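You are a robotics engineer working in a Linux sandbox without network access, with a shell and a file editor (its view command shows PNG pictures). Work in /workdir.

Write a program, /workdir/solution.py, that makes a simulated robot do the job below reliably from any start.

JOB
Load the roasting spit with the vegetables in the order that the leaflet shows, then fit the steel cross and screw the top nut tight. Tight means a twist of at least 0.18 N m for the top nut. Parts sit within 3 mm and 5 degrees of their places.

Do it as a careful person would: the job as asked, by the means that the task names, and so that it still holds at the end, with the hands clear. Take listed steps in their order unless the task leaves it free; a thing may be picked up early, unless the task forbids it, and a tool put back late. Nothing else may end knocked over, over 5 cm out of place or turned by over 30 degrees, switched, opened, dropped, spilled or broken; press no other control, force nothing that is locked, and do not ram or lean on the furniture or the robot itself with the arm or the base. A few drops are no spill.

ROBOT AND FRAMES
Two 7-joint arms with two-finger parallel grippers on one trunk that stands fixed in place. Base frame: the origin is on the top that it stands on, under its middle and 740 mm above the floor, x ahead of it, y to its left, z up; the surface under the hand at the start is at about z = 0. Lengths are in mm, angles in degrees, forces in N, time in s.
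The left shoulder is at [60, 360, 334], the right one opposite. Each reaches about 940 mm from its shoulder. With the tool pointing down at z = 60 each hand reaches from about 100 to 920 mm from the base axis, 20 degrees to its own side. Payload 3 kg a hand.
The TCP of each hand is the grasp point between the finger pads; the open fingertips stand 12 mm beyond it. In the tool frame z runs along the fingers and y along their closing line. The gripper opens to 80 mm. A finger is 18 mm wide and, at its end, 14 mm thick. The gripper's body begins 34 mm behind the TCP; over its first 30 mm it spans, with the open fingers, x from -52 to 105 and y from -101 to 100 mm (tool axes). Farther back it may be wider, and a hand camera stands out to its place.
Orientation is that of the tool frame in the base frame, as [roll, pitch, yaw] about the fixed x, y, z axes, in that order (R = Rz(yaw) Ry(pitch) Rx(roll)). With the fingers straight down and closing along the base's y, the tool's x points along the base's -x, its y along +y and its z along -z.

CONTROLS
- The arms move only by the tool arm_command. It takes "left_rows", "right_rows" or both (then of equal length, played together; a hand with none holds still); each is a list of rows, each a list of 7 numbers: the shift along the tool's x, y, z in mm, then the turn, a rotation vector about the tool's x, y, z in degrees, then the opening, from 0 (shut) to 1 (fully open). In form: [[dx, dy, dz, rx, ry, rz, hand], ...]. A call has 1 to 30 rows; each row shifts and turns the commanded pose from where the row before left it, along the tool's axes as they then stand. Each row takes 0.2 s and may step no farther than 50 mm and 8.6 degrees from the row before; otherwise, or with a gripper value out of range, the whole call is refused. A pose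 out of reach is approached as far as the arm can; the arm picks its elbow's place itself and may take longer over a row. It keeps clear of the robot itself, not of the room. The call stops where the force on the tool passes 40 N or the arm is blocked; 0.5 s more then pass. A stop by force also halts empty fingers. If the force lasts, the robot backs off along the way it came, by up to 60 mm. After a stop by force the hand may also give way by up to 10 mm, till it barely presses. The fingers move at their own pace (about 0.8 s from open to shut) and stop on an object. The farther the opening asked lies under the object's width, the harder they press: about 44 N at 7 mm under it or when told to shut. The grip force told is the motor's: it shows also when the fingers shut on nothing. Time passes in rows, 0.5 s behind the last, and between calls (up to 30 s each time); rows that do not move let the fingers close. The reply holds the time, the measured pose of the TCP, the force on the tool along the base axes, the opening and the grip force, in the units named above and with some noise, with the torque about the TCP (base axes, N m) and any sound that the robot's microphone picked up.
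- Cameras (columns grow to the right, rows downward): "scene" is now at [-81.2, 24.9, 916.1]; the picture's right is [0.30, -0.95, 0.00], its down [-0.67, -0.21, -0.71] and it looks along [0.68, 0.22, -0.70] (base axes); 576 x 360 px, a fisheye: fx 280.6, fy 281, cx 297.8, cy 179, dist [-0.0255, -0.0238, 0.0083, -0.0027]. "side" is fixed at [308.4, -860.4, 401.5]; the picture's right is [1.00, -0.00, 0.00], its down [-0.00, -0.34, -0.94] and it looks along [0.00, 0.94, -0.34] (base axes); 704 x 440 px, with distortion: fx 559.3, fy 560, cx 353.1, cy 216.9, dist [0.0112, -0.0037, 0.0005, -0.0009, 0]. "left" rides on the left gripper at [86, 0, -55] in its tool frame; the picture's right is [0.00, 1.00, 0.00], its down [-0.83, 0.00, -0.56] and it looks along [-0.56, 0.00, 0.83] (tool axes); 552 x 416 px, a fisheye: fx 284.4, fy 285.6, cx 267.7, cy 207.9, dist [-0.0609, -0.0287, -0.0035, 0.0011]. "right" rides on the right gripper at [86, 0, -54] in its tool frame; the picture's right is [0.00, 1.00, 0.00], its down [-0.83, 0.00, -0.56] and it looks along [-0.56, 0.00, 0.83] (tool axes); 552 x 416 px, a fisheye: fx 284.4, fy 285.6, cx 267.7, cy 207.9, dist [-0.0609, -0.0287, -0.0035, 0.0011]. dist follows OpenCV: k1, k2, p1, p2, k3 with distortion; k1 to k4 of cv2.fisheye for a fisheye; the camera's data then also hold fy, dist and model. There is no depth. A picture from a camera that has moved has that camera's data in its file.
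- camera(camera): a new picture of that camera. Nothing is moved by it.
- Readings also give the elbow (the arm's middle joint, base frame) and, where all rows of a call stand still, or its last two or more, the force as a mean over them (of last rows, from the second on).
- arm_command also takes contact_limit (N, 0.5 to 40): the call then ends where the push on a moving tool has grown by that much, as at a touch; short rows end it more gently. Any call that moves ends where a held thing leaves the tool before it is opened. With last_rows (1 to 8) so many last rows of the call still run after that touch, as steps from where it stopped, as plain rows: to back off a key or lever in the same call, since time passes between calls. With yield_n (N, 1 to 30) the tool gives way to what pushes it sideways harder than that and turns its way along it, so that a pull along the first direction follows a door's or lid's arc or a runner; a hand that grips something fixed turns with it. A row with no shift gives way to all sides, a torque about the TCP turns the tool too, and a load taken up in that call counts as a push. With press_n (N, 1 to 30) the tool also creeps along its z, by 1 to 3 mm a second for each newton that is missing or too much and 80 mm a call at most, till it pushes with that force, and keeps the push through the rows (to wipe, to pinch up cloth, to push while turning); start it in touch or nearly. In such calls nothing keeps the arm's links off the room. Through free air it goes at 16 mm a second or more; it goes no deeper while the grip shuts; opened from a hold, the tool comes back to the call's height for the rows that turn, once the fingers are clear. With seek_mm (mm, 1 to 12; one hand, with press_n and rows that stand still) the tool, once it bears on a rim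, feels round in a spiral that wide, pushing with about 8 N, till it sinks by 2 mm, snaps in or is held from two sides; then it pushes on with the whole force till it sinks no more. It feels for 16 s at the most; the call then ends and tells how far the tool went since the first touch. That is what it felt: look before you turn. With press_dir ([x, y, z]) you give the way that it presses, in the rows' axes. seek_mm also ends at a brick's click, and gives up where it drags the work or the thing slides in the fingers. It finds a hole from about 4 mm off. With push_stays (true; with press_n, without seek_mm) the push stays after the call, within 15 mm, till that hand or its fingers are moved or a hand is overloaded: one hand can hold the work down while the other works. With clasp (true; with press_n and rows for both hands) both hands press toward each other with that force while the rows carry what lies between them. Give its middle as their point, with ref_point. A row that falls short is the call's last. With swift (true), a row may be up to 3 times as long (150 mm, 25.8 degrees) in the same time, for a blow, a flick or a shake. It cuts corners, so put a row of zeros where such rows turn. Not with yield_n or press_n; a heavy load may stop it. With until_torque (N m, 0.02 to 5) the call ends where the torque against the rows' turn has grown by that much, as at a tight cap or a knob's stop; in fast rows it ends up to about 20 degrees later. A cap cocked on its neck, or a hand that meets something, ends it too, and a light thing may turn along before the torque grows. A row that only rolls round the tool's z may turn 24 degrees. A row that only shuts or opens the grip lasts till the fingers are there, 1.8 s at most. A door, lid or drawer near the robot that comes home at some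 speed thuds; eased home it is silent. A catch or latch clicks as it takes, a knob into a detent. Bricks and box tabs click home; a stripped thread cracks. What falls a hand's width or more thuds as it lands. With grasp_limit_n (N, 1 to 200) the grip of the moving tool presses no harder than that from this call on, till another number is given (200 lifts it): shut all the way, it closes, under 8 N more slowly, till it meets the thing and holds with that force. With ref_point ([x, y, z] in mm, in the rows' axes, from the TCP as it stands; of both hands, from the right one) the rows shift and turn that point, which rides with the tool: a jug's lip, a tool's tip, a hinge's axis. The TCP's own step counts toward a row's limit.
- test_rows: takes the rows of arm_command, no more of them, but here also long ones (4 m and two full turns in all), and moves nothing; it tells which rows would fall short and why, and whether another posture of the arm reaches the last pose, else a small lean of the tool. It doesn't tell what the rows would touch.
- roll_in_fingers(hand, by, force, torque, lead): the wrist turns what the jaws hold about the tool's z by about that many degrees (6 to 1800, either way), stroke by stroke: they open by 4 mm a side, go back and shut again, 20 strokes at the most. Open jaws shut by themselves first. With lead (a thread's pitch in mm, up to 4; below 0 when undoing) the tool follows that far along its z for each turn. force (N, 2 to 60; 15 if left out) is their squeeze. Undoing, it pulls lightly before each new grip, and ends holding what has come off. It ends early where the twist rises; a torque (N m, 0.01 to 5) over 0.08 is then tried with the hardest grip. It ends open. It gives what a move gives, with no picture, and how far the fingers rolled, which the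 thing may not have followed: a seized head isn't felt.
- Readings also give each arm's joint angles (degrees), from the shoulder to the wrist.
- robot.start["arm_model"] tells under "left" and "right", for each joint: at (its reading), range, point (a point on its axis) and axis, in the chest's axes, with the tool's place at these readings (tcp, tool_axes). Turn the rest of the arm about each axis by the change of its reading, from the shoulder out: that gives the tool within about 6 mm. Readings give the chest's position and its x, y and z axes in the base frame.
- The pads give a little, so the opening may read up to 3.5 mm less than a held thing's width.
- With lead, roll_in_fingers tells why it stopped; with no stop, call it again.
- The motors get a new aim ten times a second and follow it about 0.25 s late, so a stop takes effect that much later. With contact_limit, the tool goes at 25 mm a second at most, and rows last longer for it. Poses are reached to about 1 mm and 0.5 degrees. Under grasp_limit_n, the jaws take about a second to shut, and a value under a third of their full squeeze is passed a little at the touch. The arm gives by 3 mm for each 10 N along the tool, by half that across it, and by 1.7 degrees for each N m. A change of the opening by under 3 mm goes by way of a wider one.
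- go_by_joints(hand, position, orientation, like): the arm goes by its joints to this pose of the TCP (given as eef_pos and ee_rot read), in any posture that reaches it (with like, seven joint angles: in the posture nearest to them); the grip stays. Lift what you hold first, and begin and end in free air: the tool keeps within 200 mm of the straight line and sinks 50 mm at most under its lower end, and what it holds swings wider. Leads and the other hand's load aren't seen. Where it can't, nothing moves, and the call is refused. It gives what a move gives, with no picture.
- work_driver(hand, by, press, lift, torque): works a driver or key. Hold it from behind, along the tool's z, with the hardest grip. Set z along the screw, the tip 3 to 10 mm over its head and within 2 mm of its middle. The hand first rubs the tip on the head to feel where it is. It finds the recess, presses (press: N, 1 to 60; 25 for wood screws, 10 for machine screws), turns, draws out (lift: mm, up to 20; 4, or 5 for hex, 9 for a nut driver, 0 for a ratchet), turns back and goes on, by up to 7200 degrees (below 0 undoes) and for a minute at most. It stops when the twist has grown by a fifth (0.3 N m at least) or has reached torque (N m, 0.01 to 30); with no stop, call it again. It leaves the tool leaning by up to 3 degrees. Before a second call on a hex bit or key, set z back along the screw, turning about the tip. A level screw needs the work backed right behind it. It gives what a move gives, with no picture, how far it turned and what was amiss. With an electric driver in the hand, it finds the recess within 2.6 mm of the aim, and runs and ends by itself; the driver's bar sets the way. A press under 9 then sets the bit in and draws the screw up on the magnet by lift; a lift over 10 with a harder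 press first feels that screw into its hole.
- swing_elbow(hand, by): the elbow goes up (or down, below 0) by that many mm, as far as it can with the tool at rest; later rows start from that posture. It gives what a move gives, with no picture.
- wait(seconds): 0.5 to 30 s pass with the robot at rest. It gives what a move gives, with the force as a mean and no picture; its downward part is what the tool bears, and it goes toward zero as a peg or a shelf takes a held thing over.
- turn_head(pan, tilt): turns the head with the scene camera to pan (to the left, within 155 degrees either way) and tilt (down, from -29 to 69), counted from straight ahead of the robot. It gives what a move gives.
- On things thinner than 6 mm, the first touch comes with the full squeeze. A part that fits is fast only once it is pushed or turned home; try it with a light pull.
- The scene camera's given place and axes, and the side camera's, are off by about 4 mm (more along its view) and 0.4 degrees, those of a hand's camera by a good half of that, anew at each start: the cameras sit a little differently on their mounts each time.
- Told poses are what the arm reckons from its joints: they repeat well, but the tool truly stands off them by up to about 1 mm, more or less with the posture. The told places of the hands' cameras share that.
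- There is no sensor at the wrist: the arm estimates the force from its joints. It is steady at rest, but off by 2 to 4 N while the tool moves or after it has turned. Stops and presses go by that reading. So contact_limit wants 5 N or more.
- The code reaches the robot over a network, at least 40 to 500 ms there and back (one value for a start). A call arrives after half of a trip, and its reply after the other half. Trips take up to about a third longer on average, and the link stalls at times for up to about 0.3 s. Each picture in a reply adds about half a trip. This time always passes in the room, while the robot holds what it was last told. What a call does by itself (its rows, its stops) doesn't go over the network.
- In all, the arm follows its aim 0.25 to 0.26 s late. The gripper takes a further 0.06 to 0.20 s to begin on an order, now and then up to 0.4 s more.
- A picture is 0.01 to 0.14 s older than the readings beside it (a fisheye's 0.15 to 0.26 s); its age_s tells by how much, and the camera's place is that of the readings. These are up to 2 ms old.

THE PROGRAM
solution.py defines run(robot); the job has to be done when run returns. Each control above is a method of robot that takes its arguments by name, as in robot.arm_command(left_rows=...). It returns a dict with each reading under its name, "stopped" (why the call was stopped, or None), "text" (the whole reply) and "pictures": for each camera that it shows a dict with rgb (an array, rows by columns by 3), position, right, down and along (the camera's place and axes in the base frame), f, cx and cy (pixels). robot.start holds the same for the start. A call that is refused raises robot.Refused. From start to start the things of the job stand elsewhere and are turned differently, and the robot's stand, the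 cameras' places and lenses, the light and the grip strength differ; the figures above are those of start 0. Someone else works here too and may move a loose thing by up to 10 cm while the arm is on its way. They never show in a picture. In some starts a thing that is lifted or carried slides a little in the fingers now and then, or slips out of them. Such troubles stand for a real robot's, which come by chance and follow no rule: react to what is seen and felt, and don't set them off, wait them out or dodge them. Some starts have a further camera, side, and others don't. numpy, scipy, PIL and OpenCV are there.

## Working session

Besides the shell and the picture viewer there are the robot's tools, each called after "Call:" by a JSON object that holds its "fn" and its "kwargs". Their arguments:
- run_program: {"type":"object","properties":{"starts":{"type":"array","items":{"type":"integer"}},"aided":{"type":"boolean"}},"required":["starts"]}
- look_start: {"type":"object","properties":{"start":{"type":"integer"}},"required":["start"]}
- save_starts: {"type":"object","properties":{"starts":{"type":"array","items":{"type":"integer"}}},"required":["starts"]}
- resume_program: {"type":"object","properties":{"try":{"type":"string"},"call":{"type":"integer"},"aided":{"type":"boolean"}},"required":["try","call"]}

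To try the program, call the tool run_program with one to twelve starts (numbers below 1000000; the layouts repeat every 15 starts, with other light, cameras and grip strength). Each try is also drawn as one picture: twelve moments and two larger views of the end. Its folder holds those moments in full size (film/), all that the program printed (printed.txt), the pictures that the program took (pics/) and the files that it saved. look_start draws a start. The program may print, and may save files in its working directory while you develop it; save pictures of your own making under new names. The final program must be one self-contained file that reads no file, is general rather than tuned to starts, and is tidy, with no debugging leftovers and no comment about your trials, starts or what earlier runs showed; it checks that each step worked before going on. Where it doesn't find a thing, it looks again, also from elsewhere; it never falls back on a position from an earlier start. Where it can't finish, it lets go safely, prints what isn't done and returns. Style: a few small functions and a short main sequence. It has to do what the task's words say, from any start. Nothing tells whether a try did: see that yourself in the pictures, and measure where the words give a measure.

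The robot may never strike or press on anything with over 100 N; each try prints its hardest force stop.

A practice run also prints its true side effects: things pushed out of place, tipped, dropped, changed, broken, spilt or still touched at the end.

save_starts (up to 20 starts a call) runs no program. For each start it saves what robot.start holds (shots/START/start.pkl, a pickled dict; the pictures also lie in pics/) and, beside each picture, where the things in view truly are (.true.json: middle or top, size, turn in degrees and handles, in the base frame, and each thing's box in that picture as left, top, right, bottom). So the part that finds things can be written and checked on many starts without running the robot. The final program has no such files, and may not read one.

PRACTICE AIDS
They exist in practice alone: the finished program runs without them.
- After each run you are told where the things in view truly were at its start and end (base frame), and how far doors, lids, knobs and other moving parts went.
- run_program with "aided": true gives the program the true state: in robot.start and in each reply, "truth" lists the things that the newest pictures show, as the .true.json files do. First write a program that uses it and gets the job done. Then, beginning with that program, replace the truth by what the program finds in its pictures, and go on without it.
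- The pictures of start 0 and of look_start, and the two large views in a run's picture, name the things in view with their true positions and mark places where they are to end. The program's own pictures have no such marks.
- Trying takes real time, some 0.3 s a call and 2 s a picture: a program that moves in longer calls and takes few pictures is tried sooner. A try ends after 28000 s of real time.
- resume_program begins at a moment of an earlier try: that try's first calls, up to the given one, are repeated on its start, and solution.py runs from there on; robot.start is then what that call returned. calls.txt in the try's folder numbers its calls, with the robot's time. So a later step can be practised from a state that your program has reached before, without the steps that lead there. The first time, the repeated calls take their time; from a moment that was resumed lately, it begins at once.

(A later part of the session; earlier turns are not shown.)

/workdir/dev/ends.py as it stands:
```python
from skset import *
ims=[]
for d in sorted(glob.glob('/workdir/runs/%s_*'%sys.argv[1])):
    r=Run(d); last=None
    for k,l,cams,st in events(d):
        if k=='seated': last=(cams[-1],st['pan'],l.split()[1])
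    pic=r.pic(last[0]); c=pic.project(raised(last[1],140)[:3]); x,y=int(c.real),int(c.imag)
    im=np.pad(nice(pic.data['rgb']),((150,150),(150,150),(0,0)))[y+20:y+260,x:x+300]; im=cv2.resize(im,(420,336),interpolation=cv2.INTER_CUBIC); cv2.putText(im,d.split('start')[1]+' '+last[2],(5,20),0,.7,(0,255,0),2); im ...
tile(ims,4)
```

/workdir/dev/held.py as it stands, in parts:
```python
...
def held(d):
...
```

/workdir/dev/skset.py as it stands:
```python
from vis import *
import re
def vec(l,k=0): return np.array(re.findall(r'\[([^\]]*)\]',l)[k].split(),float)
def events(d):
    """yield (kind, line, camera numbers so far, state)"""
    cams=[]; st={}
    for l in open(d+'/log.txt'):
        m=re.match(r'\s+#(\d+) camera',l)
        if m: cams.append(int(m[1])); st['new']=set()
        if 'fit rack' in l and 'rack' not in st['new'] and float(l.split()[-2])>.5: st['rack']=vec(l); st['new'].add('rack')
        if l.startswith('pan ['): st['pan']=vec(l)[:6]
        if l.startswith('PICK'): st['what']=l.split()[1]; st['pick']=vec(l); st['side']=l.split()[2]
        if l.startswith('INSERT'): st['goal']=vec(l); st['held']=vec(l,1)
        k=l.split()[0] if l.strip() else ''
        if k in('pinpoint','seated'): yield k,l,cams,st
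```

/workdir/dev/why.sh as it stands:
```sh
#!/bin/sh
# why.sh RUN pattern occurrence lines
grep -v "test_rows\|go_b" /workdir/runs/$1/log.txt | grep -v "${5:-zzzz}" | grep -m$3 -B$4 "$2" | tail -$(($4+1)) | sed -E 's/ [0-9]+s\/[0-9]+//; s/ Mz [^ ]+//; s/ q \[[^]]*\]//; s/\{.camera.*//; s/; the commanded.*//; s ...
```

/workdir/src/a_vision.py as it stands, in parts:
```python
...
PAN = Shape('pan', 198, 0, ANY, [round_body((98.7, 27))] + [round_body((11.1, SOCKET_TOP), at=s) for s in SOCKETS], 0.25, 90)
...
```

Call:
{"fn": "run_program", "kwargs": {"starts": [60,61,62,63,64,65,66,67,68,69,70,71]}}

```text
start 60: the program ran to its end; ended at 2599 s after 1599 calls; force stops 0; side effects: none; picture: runs/024_start60/film.png
truly, at the start (base frame, mm): spit pan middle [282.0, -10.0, 88.0], turned -91.0 degrees; post sleeve middle [427.0, -395.0, 101.0], turned -88.0 degrees; skewer middle [423.0, -229.0, 81.0], turned -88.0 degrees; new potato middle [190.0, 220.0, 27.0], turned -108.0 degrees; carrot chunk middle [259.0, 194.0, 22.0], turned -108.0 degrees; red onion middle [329.0, 168.0, 25.0], turned -108.0 degrees; skewer middle [424.0, -269.0, 81.0], turned -88.0 degrees; red onion middle [347.0, 242.0, 25.0], turned -28.0 degrees; carrot chunk middle [278.0, 268.0, 22.0], turned -28.0 degrees; new potato middle [208.0, 294.0, 27.0], turned -28.0 degrees; skewer middle [425.0, -309.0, 81.0], turned -88.0 degrees; new potato middle [238.0, 365.0, 27.0], turned 52.0 degrees; carrot chunk middle [307.0, 338.0, 22.0], turned 52.0 degrees; red onion middle [376.0, 312.0, 25.0], turned 52.0 degrees; skewer middle [427.0, -349.0, 81.0], turned -88.0 degrees; red onion middle [395.0, 386.0, 25.0], turned 132.0 degrees
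truly, at the end (base frame, mm): spit pan middle [282.0, -10.0, 88.0], turned -91.0 degrees; post sleeve middle [282.0, -10.0, 79.0], turned -61.0 degrees; skewer middle [240.0, -51.0, 87.0], turned -41.0 degrees; new potato middle [290.0, -40.0, 30.0], turned 75.0 degrees; carrot chunk middle [324.0, 29.0, 85.0], turned -155.0 degrees; red onion middle [324.0, 29.0, 54.0], turned 178.0 degrees; skewer middle [432.0, -76.0, 16.0], turned -108.0 degrees; red onion middle [240.0, -51.0, 54.0], turned -94.0 degrees; carrot chunk middle [240.0, 31.0, 89.0], turned 18.0 degrees; new potato middle [240.0, 31.0, 56.0], turned -26.0 degrees; skewer middle [241.0, 31.0, 87.0], turned -2.0 degrees; new potato middle [324.0, -53.0, 56.0], turned -37.0 degrees; carrot chunk middle [241.0, -51.0, 85.0], turned -23.0 degrees; red onion middle [376.0, 312.0, 25.0], turned 52.0 degrees; skewer middle [324.0, 29.0, 87.0], turned -105.0 degrees; red onion middle [395.0, 386.0, 25.0], turned 132.0 degrees
Stopped: no potato is to be found within reach. Not fitted: potato, onion, potato, onion, cross, nut

start 61: the program ran to its end; ended at 1050 s after 590 calls; force stops 0; side effects: none; picture: runs/024_start61/film.png
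truly, at the start (base frame, mm): spit pan middle [271.0, -25.0, 88.0], turned -99.0 degrees; post sleeve middle [389.0, -399.0, 101.0], turned -97.0 degrees; skewer middle [410.0, -235.0, 81.0], turned -97.0 degrees; new potato middle [177.0, 232.0, 27.0], turned -114.0 degrees; carrot chunk middle [244.0, 200.0, 22.0], turned -114.0 degrees; red onion middle [311.0, 168.0, 25.0], turned -114.0 degrees; skewer middle [405.0, -275.0, 81.0], turned -97.0 degrees; red onion middle [335.0, 240.0, 25.0], turned -34.0 degrees; carrot chunk middle [269.0, 272.0, 22.0], turned -34.0 degrees; new potato middle [202.0, 304.0, 27.0], turned -34.0 degrees; skewer middle [401.0, -314.0, 81.0], turned -97.0 degrees; new potato middle [238.0, 372.0, 27.0], turned 46.0 degrees; carrot chunk middle [305.0, 339.0, 22.0], turned 46.0 degrees; red onion middle [371.0, 307.0, 25.0], turned 46.0 degrees; skewer middle [396.0, -354.0, 81.0], turned -97.0 degrees; red onion middle [396.0, 379.0, 25.0], turned 126.0 degrees
truly, at the end (base frame, mm): spit pan middle [271.0, -25.0, 88.0], turned -99.0 degrees; post sleeve middle [271.0, -25.0, 79.0], turned -54.0 degrees; skewer middle [318.0, 9.0, 87.0], turned -84.0 degrees; new potato middle [237.0, 23.0, 56.0], turned -110.0 degrees; carrot chunk middle [317.0, 9.0, 85.0], turned -168.0 degrees; red onion middle [319.0, 9.0, 54.0], turned 177.0 degrees; skewer middle [238.0, 23.0, 87.0], turned -9.0 degrees; red onion middle [225.0, -57.0, 54.0], turned -102.0 degrees; carrot chunk middle [239.0, 22.0, 89.0], turned 13.0 degrees; new potato middle [304.0, -71.0, 56.0], turned -57.0 degrees; skewer middle [224.0, -58.0, 87.0], turned -114.0 degrees; new potato middle [317.0, 9.0, 118.0], turned 112.0 degrees; carrot chunk middle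 [225.0, -58.0, 85.0], turned -31.0 degrees; red onion middle [304.0, -72.0, 120.0], turned 21.0 degrees; skewer middle [305.0, -72.0, 87.0], turned 51.0 degrees; red onion middle [238.0, 22.0, 120.0], turned 43.0 degrees
Done: the spit is loaded and its nut is tight.

start 62: the program ran to its end; ended at 1089 s after 624 calls; force stops 0; side effects: none; picture: runs/024_start62/film.png
truly, at the start (base frame, mm): spit pan middle [342.0, -23.0, 88.0], turned -88.0 degrees; post sleeve middle [405.0, -348.0, 101.0], turned -100.0 degrees; skewer middle [435.0, -185.0, 81.0], turned -100.0 degrees; new potato middle [240.0, 177.0, 27.0], turned -99.0 degrees; carrot chunk middle [313.0, 163.0, 22.0], turned -99.0 degrees; red onion middle [386.0, 148.0, 25.0], turned -99.0 degrees; skewer middle [428.0, -225.0, 81.0], turned -100.0 degrees; red onion middle [392.0, 224.0, 25.0], turned -19.0 degrees; carrot chunk middle [319.0, 239.0, 22.0], turned -19.0 degrees; new potato middle [247.0, 253.0, 27.0], turned -19.0 degrees; skewer middle [421.0, -264.0, 81.0], turned -100.0 degrees; new potato middle [265.0, 328.0, 27.0], turned 61.0 degrees; carrot chunk middle [337.0, 313.0, 22.0], turned 61.0 degrees; red onion middle [410.0, 298.0, 25.0], turned 61.0 degrees; skewer middle [414.0, -304.0, 81.0], turned -100.0 degrees; red onion middle [416.0, 374.0, 25.0], turned 141.0 degrees
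truly, at the end (base frame, mm): spit pan middle [342.0, -23.0, 88.0], turned -88.0 degrees; post sleeve middle [342.0, -23.0, 79.0], turned -103.0 degrees; skewer middle [381.0, 20.0, 87.0], turned -73.0 degrees; new potato middle [301.0, 17.0, 56.0], turned -85.0 degrees; carrot chunk middle [381.0, 21.0, 85.0], turned -111.0 degrees; red onion middle [382.0, 21.0, 54.0], turned -172.0 degrees; skewer middle [300.0, 16.0, 87.0], turned -58.0 degrees; red onion middle [302.0, -67.0, 54.0], turned -91.0 degrees; carrot chunk middle [301.0, 16.0, 89.0], turned 28.0 degrees; new potato middle [385.0, -63.0, 56.0], turned 103.0 degrees; skewer middle [302.0, -65.0, 87.0], turned -43.0 degrees; new potato middle [382.0, 21.0, 118.0], turned -12.0 degrees; carrot chunk middle [303.0, -64.0, 85.0], turned -25.0 degrees; red onion middle [299.0, 16.0, 120.0], turned 79.0 degrees; skewer middle [384.0, -63.0, 87.0], turned -13.0 degrees; red onion middle [384.0, -63.0, 120.0], turned 114.0 degrees
Done: the spit is loaded and its nut is tight.

start 63: the program ran to its end; ended at 1133 s after 626 calls; force stops 0; side effects: none; picture: runs/024_start63/film.png
truly, at the start (base frame, mm): spit pan middle [287.0, -13.0, 88.0], turned -81.0 degrees; post sleeve middle [413.0, -355.0, 101.0], turned -81.0 degrees; skewer middle [390.0, -191.0, 81.0], turned -81.0 degrees; new potato middle [242.0, 223.0, 27.0], turned -102.0 degrees; carrot chunk middle [314.0, 205.0, 22.0], turned -102.0 degrees; red onion middle [386.0, 188.0, 25.0], turned -102.0 degrees; skewer middle [396.0, -231.0, 81.0], turned -81.0 degrees; red onion middle [395.0, 263.0, 25.0], turned -22.0 degrees; carrot chunk middle [323.0, 281.0, 22.0], turned -22.0 degrees; new potato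 middle [251.0, 299.0, 27.0], turned -22.0 degrees; skewer middle [402.0, -270.0, 81.0], turned -81.0 degrees; new potato middle [273.0, 372.0, 27.0], turned 58.0 degrees; carrot chunk middle [345.0, 354.0, 22.0], turned 58.0 degrees; red onion middle [416.0, 336.0, 25.0], turned 58.0 degrees; skewer middle [408.0, -310.0, 81.0], turned -81.0 degrees; red onion middle [426.0, 412.0, 25.0], turned 138.0 degrees
truly, at the end (base frame, mm): spit pan middle [287.0, -12.0, 88.0], turned -81.0 degrees; post sleeve middle [287.0, -12.0, 79.0], turned -82.0 degrees; skewer middle [321.0, 35.0, 87.0], turned -80.0 degrees; new potato middle [240.0, 21.0, 56.0], turned -77.0 degrees; carrot chunk middle [322.0, 35.0, 85.0], turned -138.0 degrees; red onion middle [253.0, -59.0, 54.0], turned -166.0 degrees; skewer middle [240.0, 22.0, 87.0], turned 8.0 degrees; red onion middle [334.0, -47.0, 120.0], turned -27.0 degrees; carrot chunk middle [241.0, 21.0, 89.0], turned 2.0 degrees; new potato middle [335.0, -47.0, 56.0], turned 2.0 degrees; skewer middle [253.0, -59.0, 87.0], turned -37.0 degrees; new potato middle [322.0, 36.0, 118.0], turned 23.0 degrees; carrot chunk middle [254.0, -60.0, 85.0], turned -9.0 degrees; red onion middle [240.0, 20.0, 120.0], turned 82.0 degrees; skewer middle [334.0, -46.0, 87.0], turned 24.0 degrees; red onion middle [321.0, 34.0, 54.0], turned 75.0 degrees
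Done: the spit is loaded and its nut is tight.

start 64: the program ran to its end; ended at 1152 s after 576 calls; force stops 0; side effects: none; picture: runs/024_start64/film.png
truly, at the start (base frame, mm): spit pan middle [261.0, -20.0, 88.0], turned -83.0 degrees; post sleeve middle [425.0, -258.0, 101.0], turned -91.0 degrees; skewer middle [428.0, -93.0, 81.0], turned -91.0 degrees; new potato middle [259.0, 167.0, 27.0], turned -85.0 degrees; carrot chunk middle [333.0, 170.0, 22.0], turned -85.0 degrees; red onion middle [407.0, 174.0, 25.0], turned -85.0 degrees; skewer middle [428.0, -133.0, 81.0], turned -91.0 degrees; red onion middle [395.0, 249.0, 25.0], turned -5.0 degrees; carrot chunk middle [321.0, 246.0, 22.0], turned -5.0 degrees; new potato middle [247.0, 243.0, 27.0], turned -5.0 degrees; skewer middle [427.0, -173.0, 81.0], turned -91.0 degrees; new potato middle [247.0, 319.0, 27.0], turned 75.0 degrees; carrot chunk middle [321.0, 322.0, 22.0], turned 75.0 degrees; red onion middle [395.0, 325.0, 25.0], turned 75.0 degrees; skewer middle [427.0, -213.0, 81.0], turned -91.0 degrees; red onion middle [383.0, 400.0, 25.0], turned 155.0 degrees
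truly, at the end (base frame, mm): spit pan middle [261.0, -20.0, 88.0], turned -83.0 degrees; post sleeve middle [260.0, -20.0, 79.0], turned -52.0 degrees; skewer middle [296.0, 26.0, 87.0], turned -68.0 degrees; new potato middle [215.0, 16.0, 56.0], turned -78.0 degrees; carrot chunk middle [295.0, 26.0, 85.0], turned -140.0 degrees; red onion middle [296.0, 25.0, 54.0], turned -166.0 degrees; skewer middle [215.0, 15.0, 87.0], turned 7.0 degrees; red onion middle [226.0, -66.0, 54.0], turned -89.0 degrees; carrot chunk middle [216.0, 15.0, 89.0], turned 47.0 degrees; new potato middle [307.0, -56.0, 56.0], turned 0.0 degrees; skewer middle [225.0, -66.0, 87.0], turned -39.0 degrees; new potato middle [296.0, 26.0, 118.0], turned -10.0 degrees; carrot chunk middle [225.0, -67.0, 85.0], turned -19.0 degrees; red onion middle [215.0, 14.0, 120.0], turned 81.0 degrees; skewer middle [307.0, -56.0, 87.0], turned 8.0 degrees; red onion middle [307.0, -57.0, 120.0], turned 133.0 degrees
Done: the spit is loaded and its nut is tight.

start 65: the program ran to its end; ended at 1186 s after 602 calls; force stops 0; side effects: none; picture: runs/024_start65/film.png
truly, at the start (base frame, mm): spit pan middle [349.0, -20.0, 88.0], turned -100.0 degrees; post sleeve middle [439.0, -380.0, 101.0], turned -87.0 degrees; skewer middle [432.0, -215.0, 81.0], turned -87.0 degrees; new potato middle [293.0, 169.0, 27.0], turned -90.0 degrees; carrot chunk middle [367.0, 167.0, 22.0], turned -90.0 degrees; red onion middle [441.0, 164.0, 25.0], turned -90.0 degrees; skewer middle [434.0, -255.0, 81.0], turned -87.0 degrees; red onion middle [434.0, 240.0, 25.0], turned -10.0 degrees; carrot chunk middle [360.0, 243.0, 22.0], turned -10.0 degrees; new potato middle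 [286.0, 245.0, 27.0], turned -10.0 degrees; skewer middle [436.0, -295.0, 81.0], turned -87.0 degrees; new potato middle [291.0, 321.0, 27.0], turned 70.0 degrees; carrot chunk middle [365.0, 319.0, 22.0], turned 70.0 degrees; red onion middle [439.0, 316.0, 25.0], turned 70.0 degrees; skewer middle [438.0, -334.0, 81.0], turned -87.0 degrees; red onion middle [433.0, 392.0, 25.0], turned 150.0 degrees
truly, at the end (base frame, mm): spit pan middle [349.0, -20.0, 88.0], turned -100.0 degrees; post sleeve middle [348.0, -20.0, 79.0], turned -70.0 degrees; skewer middle [397.0, 13.0, 87.0], turned -85.0 degrees; new potato middle [316.0, 29.0, 56.0], turned -100.0 degrees; carrot chunk middle [396.0, 12.0, 85.0], turned -161.0 degrees; red onion middle [396.0, 12.0, 54.0], turned 155.0 degrees; skewer middle [316.0, 28.0, 87.0], turned -10.0 degrees; red onion middle [300.0, -54.0, 54.0], turned -110.0 degrees; carrot chunk middle [316.0, 28.0, 89.0], turned 24.0 degrees; new potato middle [382.0, -68.0, 56.0], turned 70.0 degrees; skewer middle [301.0, -53.0, 87.0], turned -115.0 degrees; new potato middle [396.0, 12.0, 118.0], turned 14.0 degrees; carrot chunk middle [300.0, -53.0, 85.0], turned -30.0 degrees; red onion middle [316.0, 26.0, 120.0], turned 60.0 degrees; skewer middle [382.0, -68.0, 87.0], turned 5.0 degrees; red onion middle [382.0, -69.0, 120.0], turned 109.0 degrees
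Done: the spit is loaded and its nut is tight.

start 66: the program ran to its end; ended at 1129 s after 572 calls; force stops 0; side effects: none; picture: runs/024_start66/film.png
truly, at the start (base frame, mm): spit pan middle [322.0, -35.0, 88.0], turned -87.0 degrees; post sleeve middle [392.0, -352.0, 101.0], turned -104.0 degrees; skewer middle [433.0, -192.0, 81.0], turned -104.0 degrees; new potato middle [181.0, 216.0, 27.0], turned -115.0 degrees; carrot chunk middle [247.0, 182.0, 22.0], turned -115.0 degrees; red onion middle [313.0, 147.0, 25.0], turned -115.0 degrees; skewer middle [423.0, -231.0, 81.0], turned -104.0 degrees; red onion middle [340.0, 218.0, 25.0], turned -35.0 degrees; carrot chunk middle [274.0, 253.0, 22.0], turned -35.0 degrees; new potato middle [209.0, 287.0, 27.0], turned -35.0 degrees; skewer middle [414.0, -270.0, 81.0], turned -104.0 degrees; new potato middle [247.0, 353.0, 27.0], turned 45.0 degrees; carrot chunk middle [312.0, 319.0, 22.0], turned 45.0 degrees; red onion middle [378.0, 284.0, 25.0], turned 45.0 degrees; skewer middle [404.0, -309.0, 81.0], turned -104.0 degrees; red onion middle [405.0, 356.0, 25.0], turned 125.0 degrees
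truly, at the end (base frame, mm): spit pan middle [322.0, -35.0, 88.0], turned -87.0 degrees; post sleeve middle [323.0, -35.0, 79.0], turned -57.0 degrees; skewer middle [361.0, 8.0, 87.0], turned -86.0 degrees; new potato middle [281.0, 4.0, 56.0], turned -81.0 degrees; carrot chunk middle [362.0, 8.0, 85.0], turned -155.0 degrees; red onion middle [362.0, 9.0, 54.0], turned -172.0 degrees; skewer middle [280.0, 4.0, 87.0], turned 3.0 degrees; red onion middle [285.0, -78.0, 54.0], turned -93.0 degrees; carrot chunk middle [280.0, 4.0, 89.0], turned 22.0 degrees; new potato middle [366.0, -73.0, 56.0], turned -74.0 degrees; skewer middle [284.0, -78.0, 87.0], turned -58.0 degrees; new potato middle [362.0, 8.0, 118.0], turned 48.0 degrees; carrot chunk middle [284.0, -78.0, 85.0], turned -24.0 degrees; red onion middle [366.0, -75.0, 120.0], turned 32.0 degrees; skewer middle [366.0, -74.0, 87.0], turned 2.0 degrees; red onion middle [281.0, 4.0, 120.0], turned 53.0 degrees
Done: the spit is loaded and its nut is tight.

start 67: the program ran to its end; ended at 2333 s after 1168 calls; force stops 1, the hardest at 40 N; side effects: none; picture: runs/024_start67/film.png
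truly, at the start (base frame, mm): spit pan middle [318.0, 265.0, 88.0], turned -92.0 degrees; post sleeve middle [431.0, -64.0, 101.0], turned -88.0 degrees; skewer middle [426.0, 102.0, 81.0], turned -88.0 degrees; new potato middle [229.0, 459.0, 27.0], turned -72.0 degrees; carrot chunk middle [300.0, 478.0, 22.0], turned -72.0 degrees; red onion middle [371.0, 498.0, 25.0], turned -72.0 degrees; skewer middle [428.0, 62.0, 81.0], turned -88.0 degrees; red onion middle [343.0, 568.0, 25.0], turned 8.0 degrees; carrot chunk middle [271.0, 549.0, 22.0], turned 8.0 degrees; new potato middle [200.0, 529.0, 27.0], turned 8.0 degrees; skewer middle [429.0, 22.0, 81.0], turned -88.0 degrees; new potato middle [183.0, 603.0, 27.0], turned 88.0 degrees; carrot chunk middle [254.0, 623.0, 22.0], turned 88.0 degrees; red onion middle [326.0, 642.0, 25.0], turned 88.0 degrees; skewer middle [431.0, -18.0, 81.0], turned -88.0 degrees; red onion middle [297.0, 713.0, 25.0], turned 168.0 degrees
truly, at the end (base frame, mm): spit pan middle [245.0, 227.0, 88.0], turned -91.0 degrees; post sleeve middle [245.0, 227.0, 79.0], turned -92.0 degrees; skewer middle [285.0, 185.0, 87.0], turned 83.0 degrees; new potato middle [204.0, 188.0, 118.0], turned -179.0 degrees; carrot chunk middle [285.0, 186.0, 89.0], turned -135.0 degrees; red onion middle [285.0, 187.0, 120.0], turned -116.0 degrees; skewer middle [206.0, 269.0, 87.0], turned 13.0 degrees; red onion middle [204.0, 270.0, 120.0], turned 96.0 degrees; carrot chunk middle [204.0, 189.0, 85.0], turned -144.0 degrees; new potato middle [287.0, 266.0, 118.0], turned -24.0 degrees; skewer middle [204.0, 188.0, 87.0], turned -65.0 degrees; new potato middle [284.0, 186.0, 56.0], turned -20.0 degrees; carrot chunk middle [205.0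, 269.0, 89.0], turned -74.0 degrees; red onion middle [204.0, 189.0, 54.0], turned -30.0 degrees; skewer middle [287.0, 267.0, 87.0], turned -149.0 degrees; red onion middle [288.0, 267.0, 54.0], turned -135.0 degrees
Done: the spit is loaded and its nut is tight.

start 68: the program ran to its end; ended at 1296 s after 705 calls; force stops 1, the hardest at 44 N; side effects: none; picture: runs/024_start68/film.png
truly, at the start (base frame, mm): spit pan middle [278.0, 269.0, 88.0], turned -83.0 degrees; post sleeve middle [389.0, -53.0, 101.0], turned -106.0 degrees; skewer middle [437.0, 106.0, 81.0], turned -106.0 degrees; new potato middle [185.0, 478.0, 27.0], turned -89.0 degrees; carrot chunk middle [259.0, 476.0, 22.0], turned -89.0 degrees; red onion middle [333.0, 474.0, 25.0], turned -89.0 degrees; skewer middle [426.0, 67.0, 81.0], turned -106.0 degrees; red onion middle [326.0, 550.0, 25.0], turned -9.0 degrees; carrot chunk middle [252.0, 552.0, 22.0], turned -9.0 degrees; new potato middle [177.0, 554.0, 27.0], turned -9.0 degrees; skewer middle [415.0, 29.0, 81.0], turned -106.0 degrees; new potato middle [182.0, 630.0, 27.0], turned 71.0 degrees; carrot chunk middle [256.0, 628.0, 22.0], turned 71.0 degrees; red onion middle [330.0, 626.0, 25.0], turned 71.0 degrees; skewer middle [404.0, -9.0, 81.0], turned -106.0 degrees; red onion middle [323.0, 702.0, 25.0], turned 151.0 degrees
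truly, at the end (base frame, mm): spit pan middle [280.0, 275.0, 88.0], turned -79.0 degrees; post sleeve middle [281.0, 275.0, 79.0], turned -78.0 degrees; skewer middle [328.0, 242.0, 87.0], turned -93.0 degrees; new potato middle [248.0, 228.0, 118.0], turned 148.0 degrees; carrot chunk middle [328.0, 243.0, 89.0], turned -138.0 degrees; red onion middle [329.0, 242.0, 120.0], turned -139.0 degrees; skewer middle [248.0, 227.0, 87.0], turned -92.0 degrees; red onion middle [231.0, 308.0, 120.0], turned -72.0 degrees; carrot chunk middle [249.0, 227.0, 85.0], turned 167.0 degrees; new potato middle [313.0, 324.0, 118.0], turned -13.0 degrees; skewer middle [232.0, 307.0, 87.0], turned -93.0 degrees; new potato middle [329.0, 243.0, 56.0], turned -8.0 degrees; carrot chunk middle [232.0, 308.0, 89.0], turned 65.0 degrees; red onion middle [248.0, 228.0, 54.0], turned -53.0 degrees; skewer middle [313.0, 323.0, 87.0], turned -22.0 degrees; red onion middle [313.0, 323.0, 54.0], turned -124.0 degrees
Done: the spit is loaded and its nut is tight.

start 69: the program ran to its end; ended at 1287 s after 665 calls; force stops 0; side effects: none; picture: runs/024_start69/film.png
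truly, at the start (base frame, mm): spit pan middle [270.0, 178.0, 88.0], turned -81.0 degrees; post sleeve middle [395.0, -168.0, 101.0], turned -94.0 degrees; skewer middle [407.0, -3.0, 81.0], turned -94.0 degrees; new potato middle [205.0, 362.0, 27.0], turned -86.0 degrees; carrot chunk middle [279.0, 365.0, 22.0], turned -86.0 degrees; red onion middle [353.0, 368.0, 25.0], turned -86.0 degrees; skewer middle [405.0, -43.0, 81.0], turned -94.0 degrees; red onion middle [341.0, 443.0, 25.0], turned -6.0 degrees; carrot chunk middle [267.0, 441.0, 22.0], turned -6.0 degrees; new potato middle [193.0, 438.0, 27.0], turned -6.0 degrees; skewer middle [402.0, -83.0, 81.0], turned -94.0 degrees; new potato middle [193.0, 514.0, 27.0], turned 74.0 degrees; carrot chunk middle [267.0, 517.0, 22.0], turned 74.0 degrees; red onion middle [341.0, 519.0, 25.0], turned 74.0 degrees; skewer middle [399.0, -123.0, 81.0], turned -94.0 degrees; red onion middle [329.0, 595.0, 25.0], turned 154.0 degrees
truly, at the end (base frame, mm): spit pan middle [270.0, 177.0, 88.0], turned -81.0 degrees; post sleeve middle [269.0, 177.0, 79.0], turned -95.0 degrees; skewer middle [317.0, 143.0, 87.0], turned -51.0 degrees; new potato middle [224.0, 212.0, 56.0], turned 105.0 degrees; carrot chunk middle [223.0, 211.0, 89.0], turned -75.0 degrees; red onion middle [223.0, 213.0, 120.0], turned -5.0 degrees; skewer middle [223.0, 211.0, 87.0], turned 8.0 degrees; red onion middle [317.0, 144.0, 120.0], turned -41.0 degrees; carrot chunk middle [317.0, 144.0, 89.0], turned -57.0 degrees; new potato middle [237.0, 132.0, 118.0], turned -130.0 degrees; skewer middle [303.0, 224.0, 87.0], turned -37.0 degrees; new potato middle [303.0, 223.0, 118.0], turned 68.0 degrees; carrot chunk middle [237.0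, 132.0, 85.0], turned -93.0 degrees; red onion middle [237.0, 131.0, 54.0], turned -67.0 degrees; skewer middle [236.0, 131.0, 87.0], turned -36.0 degrees; red onion middle [305.0, 224.0, 54.0], turned 137.0 degrees
Done: the spit is loaded and its nut is tight.

start 70: the program ran to its end; ended at 1300 s after 679 calls; force stops 0; side effects: none; picture: runs/024_start70/film.png
truly, at the start (base frame, mm): spit pan middle [299.0, -22.0, 88.0], turned -105.0 degrees; post sleeve middle [394.0, -362.0, 101.0], turned -97.0 degrees; skewer middle [415.0, -198.0, 81.0], turned -97.0 degrees; new potato middle [266.0, 194.0, 27.0], turned -80.0 degrees; carrot chunk middle [339.0, 203.0, 22.0], turned -80.0 degrees; red onion middle [413.0, 213.0, 25.0], turned -80.0 degrees; skewer middle [410.0, -237.0, 81.0], turned -97.0 degrees; red onion middle [394.0, 287.0, 25.0], turned 0.0 degrees; carrot chunk middle [320.0, 277.0, 22.0], turned 0.0 degrees; new potato middle [247.0, 267.0, 27.0], turned 0.0 degrees; skewer middle [406.0, -277.0, 81.0], turned -97.0 degrees; new potato middle [239.0, 343.0, 27.0], turned 80.0 degrees; carrot chunk middle [313.0, 353.0, 22.0], turned 80.0 degrees; red onion middle [386.0, 363.0, 25.0], turned 80.0 degrees; skewer middle [401.0, -317.0, 81.0], turned -97.0 degrees; red onion middle [367.0, 437.0, 25.0], turned 160.0 degrees
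truly, at the end (base frame, mm): spit pan middle [299.0, -22.0, 88.0], turned -105.0 degrees; post sleeve middle [300.0, -22.0, 79.0], turned 24.0 degrees; skewer middle [350.0, 6.0, 87.0], turned -90.0 degrees; new potato middle [270.0, 28.0, 56.0], turned -22.0 degrees; carrot chunk middle [350.0, 7.0, 85.0], turned -140.0 degrees; red onion middle [349.0, 6.0, 54.0], turned -117.0 degrees; skewer middle [271.0, 28.0, 87.0], turned -16.0 degrees; red onion middle [249.0, -52.0, 54.0], turned -121.0 degrees; carrot chunk middle [272.0, 28.0, 89.0], turned 30.0 degrees; new potato middle [328.0, -73.0, 56.0], turned -15.0 degrees; skewer middle [249.0, -51.0, 87.0], turned -61.0 degrees; new potato middle [350.0, 7.0, 118.0], turned -25.0 degrees; carrot chunk middle [248.0, -50.0, 85.0], turned -35.0 degrees; red onion middle [271.0, 26.0, 120.0], turned 52.0 degrees; skewer middle [328.0, -73.0, 87.0], turned -16.0 degrees; red onion middle [329.0, -74.0, 120.0], turned 53.0 degrees
Done: the spit is loaded and its nut is tight.

start 71: the program ran to its end; ended at 1641 s after 928 calls; force stops 0; side effects: none; picture: runs/024_start71/film.png
truly, at the start (base frame, mm): spit pan middle [320.0, -4.0, 88.0], turned -88.0 degrees; post sleeve middle [430.0, -340.0, 101.0], turned -87.0 degrees; skewer middle [422.0, -175.0, 81.0], turned -87.0 degrees; new potato middle [263.0, 180.0, 27.0], turned -79.0 degrees; carrot chunk middle [336.0, 191.0, 22.0], turned -79.0 degrees; red onion middle [410.0, 202.0, 25.0], turned -79.0 degrees; skewer middle [425.0, -215.0, 81.0], turned -87.0 degrees; red onion middle [390.0, 275.0, 25.0], turned 1.0 degrees; carrot chunk middle [317.0, 265.0, 22.0], turned 1.0 degrees; new potato middle [243.0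, 254.0, 27.0], turned 1.0 degrees; skewer middle [427.0, -255.0, 81.0], turned -87.0 degrees; new potato middle [235.0, 330.0, 27.0], turned 81.0 degrees; carrot chunk middle [308.0, 341.0, 22.0], turned 81.0 degrees; red onion middle [382.0, 351.0, 25.0], turned 81.0 degrees; skewer middle [429.0, -295.0, 81.0], turned -87.0 degrees; red onion middle [362.0, 425.0, 25.0], turned 161.0 degrees
truly, at the end (base frame, mm): spit pan middle [320.0, -4.0, 88.0], turned -88.0 degrees; post sleeve middle [320.0, -4.0, 79.0], turned -57.0 degrees; skewer middle [358.0, 38.0, 87.0], turned -72.0 degrees; new potato middle [276.0, 35.0, 56.0], turned -4.0 degrees; carrot chunk middle [279.0, -47.0, 85.0], turned 27.0 degrees; red onion middle [358.0, 38.0, 54.0], turned 177.0 degrees; skewer middle [277.0, 35.0, 87.0], turned 1.0 degrees; red onion middle [279.0, -48.0, 54.0], turned -105.0 degrees; carrot chunk middle [358.0, 39.0, 85.0], turned -42.0 degrees; new potato middle [362.0, -43.0, 56.0], turned 3.0 degrees; skewer middle [280.0, -47.0, 87.0], turned -45.0 degrees; new potato middle [357.0, 38.0, 118.0], turned -9.0 degrees; carrot chunk middle [361.0, -43.0, 89.0], turned -83.0 degrees; red onion middle [277.0, 33.0, 120.0], turned 70.0 degrees; skewer middle [362.0, -44.0, 87.0], turned 2.0 degrees; red onion middle [362.0, -45.0, 120.0], turned 62.0 degrees
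Done: the spit is loaded and its nut is tight.
```

```bash
cd /workdir; cat > dev/ov.sh <<'EOF'
#!/bin/sh
for d in /workdir/runs/$1_*; do echo -n "${d##*start}: inj $(grep -c INJECT $d/log.txt) picks $(grep -c ^PICK $d/log.txt) PAN $(grep -c '^pan \[' $d/log.txt) seek $(grep -c seek_mm $d/log.txt) slid $(grep -c '^held.*True' $d/log.txt) leant $(grep -c leant $d/log.txt) nut $(grep 'rose to' $d/log.txt | sed -E 's/^[^}]*\} \[[^,]*,[^,]*, ([0-9.]+).*/\1/') | "; grep PRINT $d/log.txt | cut -c7-42 | sort | uniq -c | grep -v Done | tr -s ' ' | tr '\n' ';'; echo; done
EOF
sh dev/ov.sh 024
```

```text
60: inj 0 picks 27 PAN 7 seek 2 slid 0 leant 0 nut  |  1 Stopped: no potato is to be found wi; 2 potato: it slipped out of the finger; 4 potato: things are not where they we; 2 skewer: it does not go home; 2 skewer: it slipped out of the finger;
61: inj 0 picks 19 PAN 2 seek 0 slid 0 leant 0 nut 182.9 | 
62: inj 0 picks 20 PAN 3 seek 0 slid 0 leant 0 nut 182.4 |  1 potato: things are not where they we;
63: inj 0 picks 21 PAN 2 seek 0 slid 0 leant 0 nut 183.0 |  1 nut: things are not where they were ;
64: inj 0 picks 19 PAN 2 seek 0 slid 0 leant 0 nut 183.1 | 
65: inj 0 picks 20 PAN 2 seek 0 slid 0 leant 0 nut 183.7 |  1 carrot: things are not where they we;
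66: inj 0 picks 19 PAN 2 seek 1 slid 0 leant 0 nut 183.2 | 
67: inj 0 picks 32 PAN 4 seek 0 slid 0 leant 0 nut 185.2 |  1 cross: it slipped out of the fingers; 3 cross: things are not where they wer; 2 skewer: it slipped out of the finger; 2 skewer: things are not where they we;
68: inj 0 picks 22 PAN 3 seek 0 slid 0 leant 0 nut 183.5 | 
69: inj 0 picks 21 PAN 2 seek 0 slid 0 leant 0 nut 185.3 |  1 onion: things are not where they wer;
70: inj 0 picks 26 PAN 2 seek 0 slid 0 leant 0 nut 182.5 |  1 nut: the fingers missed it; 2 nut: things are not where they were ; 1 onion: it slipped out of the fingers; 1 skewer: things are not where they we; 1 sleeve: it slipped out of the finger;
71: inj 0 picks 28 PAN 5 seek 0 slid 0 leant 0 nut 183.3 |  3 carrot: it slipped out of the finger; 1 cross: it slipped out of the fingers; 2 onion: it slipped out of the fingers;
```

```bash
cd /workdir && python dev/sm.py 024_start60 | cut -c1-700 | sed -n '3,13p;22,30p'; python dev/sm.py 024_start67 024_start68 024_start70 | cut -c1-330 | grep -E '==|!!|STOP|SET|PAN'; sh dev/why.sh 024_start68 'passed its limit' 1 14; sh dev/why.sh 024_start67 'passed its limit' 1 8;  cd dev; python ends.py 024
```

```text
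sleeve r (427,-394) y47 t-0 >y74 t-0 pan(-0.2 0.1 q0.87) seat(-0.5 0.1 q0.55)
skewer r (426,-230) y62 t2 >y74 t0 !!skewer: it slipped out of the fingers
skewer r (424,-271) y92 t-6 STOP#109 !!skewer: it slipped out of the fingers
skewer r (424,-350) y92 t-3 >y74 t0 pan(-0.1 0.0 q0.84) seat(1.9 -0.7 q0.53) seat(0.8 -1.8 q0.59)
skewer r (418,-299) y32 t-0 >y119 t0 pan(0.1 0.2 q0.86) seat(2.4 1.1 q0.46) seat(0.6 1.8 q0.63)
skewer l (433,31) y-100 t28 >y-76 t-64 pan(-0.5 -2.2 q0.65) PAN(279.7 -11.4 -1.3 q0.75) >y-76 t-64 pan(-0.7 -1.9 q0.67) PAN(279.6 -11.2 -1.3 q0.75) >y-76 t-64 pan(-0.7 -2.0 q0.69) touch@173.1 touch@173.1 SEEK !!skewer: it does not go home >y-31 t-64 pan(0.1 -2.4 q0.55) touch@172.3 touch@172.3 SEEK !!skewer: it does not go home SET DOWN [419.6  46.   13.7 -90.
skewer l (424,46) y-90 t24 >y-76 t-64 pan(-0.6 -2.2 q0.61) PAN(279.5 -11.3 -1.3 q0.74) >y-76 t-64 pan(-0.7 -1.9 q0.66) PAN(279.4 -11.5 -1.3 q0.76) >y-76 t-64 pan(-0.3 -1.8 q0.65) touch@150.1 seat(-0.4 0.5 q0.73) seat(0.4 1.9 q0.59)
skewer r (437,-267) y-3 t9 touch@53.5 >y-31 t-64 pan(1.6 -0.3 q0.70) PAN(281.7 -11.2 -0.7 q0.78) >y-31 t-64 pan(1.5 -0.0 q0.74) seat(-0.0 -0.3 q0.79) seat(-2.7 1.3 q0.35)
onion r (329,166) y120 t0 >y44 t-0 held(-2 1 0 q0.71) pan(0.3 0.5 q0.75) seat(0.2 -0.6 q0.44 UNFILLED) seat(0.8 -1.5 q0.63)
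potato r (188,221) y120 t0 STOP#536 !!potato: it slipped out of the fingers
potato r (206,293) y135 t0 >y134 t-0 held(1 -1 0 q0.67) pan(0.0 0.5 q0.68) seat(-1.7 0.6 q0.42)
potato r (353,-62) y-38 t-32 touch@50.5 >y164 t30 held(-1 0 3 q0.52) pan(0.4 0.3 q0.53) seat(1.5 -1.3 q0.79)
carrot r (259,195) y90 t0 >y44 t0 held(3 -2 0 q0.68) pan(0.2 -0.1 q0.41) seat(-0.3 -1.6 q0.68)
carrot r (277,268) y75 t0 >y134 t0 held(3 -2 0 q0.69) pan(0.1 -0.1 q0.47) seat(-0.5 0.1 q0.68)
carrot r (306,337) y120 t0 >y44 t-0 held(3 -2 -1 q0.69) pan(-0.3 0.2 q0.49) seat(0.3 -0.2 q0.67)
carrot l (326,411) y-14 t-12 >y-46 t-12 held(1 -1 -2 q0.69) pan(0.7 -0.5 q0.49) seat(-1.5 1.0 q0.63)
potato l (274,-106) y-60 t-40 !!potato: things are not where they were seen before
potato l (273,-106) y-60 t-40 !!potato: things are not where they were seen before
potato l (274,-107) y-60 t-40 !!potato: things are not where they were seen before !!Stopped: no potato is to be found within reach. Not fitted: potato, onion, potato, onion, cross, nut
== 024_start67
 PAN(310.2 269.4 -6.0 q0.23) PAN(245.6 227.6 -1.5 q0.79) PAN(245.2 227.1 -1.6 q0.81)
skewer r (434,7) y152 t5 STOP#139 !!skewer: it slipped out of the fingers
skewer l (458,155) y-104 t23 touch@68.9 touch@48.8 SET DOWN None touch@48.2
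skewer r (428,99) y2 t0 >y73 t0 !!skewer: it slipped out of the fingers seat(-2.9 1.2 q0.16) seat(-2.5 -1.7 q0.07) seat(0.8 -2.5 q0.18) seat(2.7 0.4 q0.14)
skewer l (458,2) y-73 t-35 !!skewer: things are not where they were seen before
skewer l (457,151) y-101 t26 >y-76 t-64 pan(-0.3 -1.7 q0.65) PAN(245.7 227.2 -1.5 q0.76) >y-76 t-64 pan(-0.6 -1.4 q0.67) touch@144.8 seat(-0.7 0.8 q0.83) seat(1.4 -0.5 q0.77)
skewer r (113,164) y153 t10 SET DOWN [ 328.  -108.9   12.4   touch@15.2
skewer l (298,-123) y-151 t-31 !!skewer: things are not where they were seen before
potato l (153,676) y-30 t0 SET DOWN [385.3 311.4  23.5 -15. touch@25.1
carrot l (254,623) y90 t0 SET DOWN [329.1  59.6  18.8 -29.
onion l (343,568) y-30 t0 SET DOWN [385.8 311.2  22.1 -15. touch@24.4
cross r (247,45) y82 t-0 >y89 t0 STOP#1051 !!cross: it slipped out of the fingers seat(0.2 -0.9 q0.24) seat(-0.3 -0.0 q0.20) seat(-2.2 -0.1 q0.19)
cross r (241,72) y111 t13 !!cross: things are not where they were seen before
cross r (241,73) y111 t13 !!cross: things are not where they were seen before
cross r (241,73) y21 t3 !!cross: things are not where they were seen before
nut r (250,-74) y76 t0 >y88 t0 held(-3 3 -4 q0.65) pan(-0.3 0.0 q0.40) STOP#1154 seat(1.1 -0.9 q0.90) !!Done: the spit is loaded and its nut is tight.
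== 024_start68
 PAN(278.5 269.9 6.4 q0.70) PAN(278.8 269.6 7.0 q0.82)
onion l (325,700) y135 t20 >y-144 t20 held(-8 8 19 q0.39) pan(0.7 0.1 q0.66) STOP#221 seat(-1.2 0.1 q0.36)
potato l (176,706) y45 t0 SET DOWN [361.9 130.2  24.2 -29. touch@25.2
potato r (361,129) y135 t0 >y142 t-0 held(1 -1 -1 q0.58) pan(-0.7 2.6 q0.22) PAN(280.5 275.1 11.1 q0.67) >y146 t-0 held(1 -1 -1 q0.59) pan(0.1 0.3 q0.66) seat(-0.5 0.5 q0.48)
carrot l (255,628) y75 t0 SET DOWN [336.4 107.1  18.4 -30. touch@20.5
onion l (325,549) y60 t0 SET DOWN [364.7 134.9  21.7 -30. touch@23.2
nut r (198,-74) y90 t0 >y101 t0 held(-1 1 0 q0.55) pan(0.1 -0.0 q0.35) STOP#688 seat(0.7 -0.4 q0.73) !!Done: the spit is loaded and its nut is tight.
== 024_start70
 PAN(299.7 -22.7 -15.4 q0.79) PAN(299.1 -22.6 -15.5 q0.85)
sleeve r (394,-362) y53 t-0 STOP#64 !!sleeve: it slipped out of the fingers
skewer r (417,-201) y-7 t-2 !!skewer: things are not where they were seen before
onion l (413,213) y-30 t0 STOP#224 !!onion: it slipped out of the fingers
nut l (244,-381) y-134 t20 SET DOWN [ 384.1   90.8   19.2 -
nut l (384,89) y-120 t-0 !!nut: things are not where they were seen before
nut l (384,88) y-120 t0 !!nut: the fingers missed it
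nut l (384,88) y30 t-12 !!nut: things are not where they were seen before
nut l (405,142) y-74 t0 >y-90 t-0 held(2 -1 2 q0.64) pan(-0.3 0.4 q0.31) STOP#670 seat(-0.9 1.4 q0.89) !!Done: the spit is loaded and its nut is tight.
 #557 arm_ l [283.7,-116.1,68.0] [-179.9,26.3,-172.3] F [1.9,0.0,2.4] w 24.1 0.1
 #558 camera 
R skewer 5 [ 331. -108.4 3. -90.4 0. 90. ] 0.82
R skewer 5 [ 331.1 -109.4 5. -89.4 0. 90. ] 0.84
R skewer 5 [ 331.1 -109.4 5. -90.4 0. 90. ] 0.84
R skewer 5 [ 331.1 -109.4 5. -90.4 0. 90. ] 0.84
pinpoint [ 331.1 -109.4 5. -90.4 0. 90. ] False
 #559 arm_ l [292.3,-114.2,49.8] [-179.9,26.3,-172.3] F [4.2,0.4,3.3] w 24.1 0.1
 #560 arm_ l {'contact_limit': 9} [309.6,-112.4,15.1] [-179.9,26.3,-172.3] F [-1.0,-0.3,1.5] w 24.1 0.1 stops so far: 1,the hardest at 40 N stopped in row 15 (left hand): the force on the to
```

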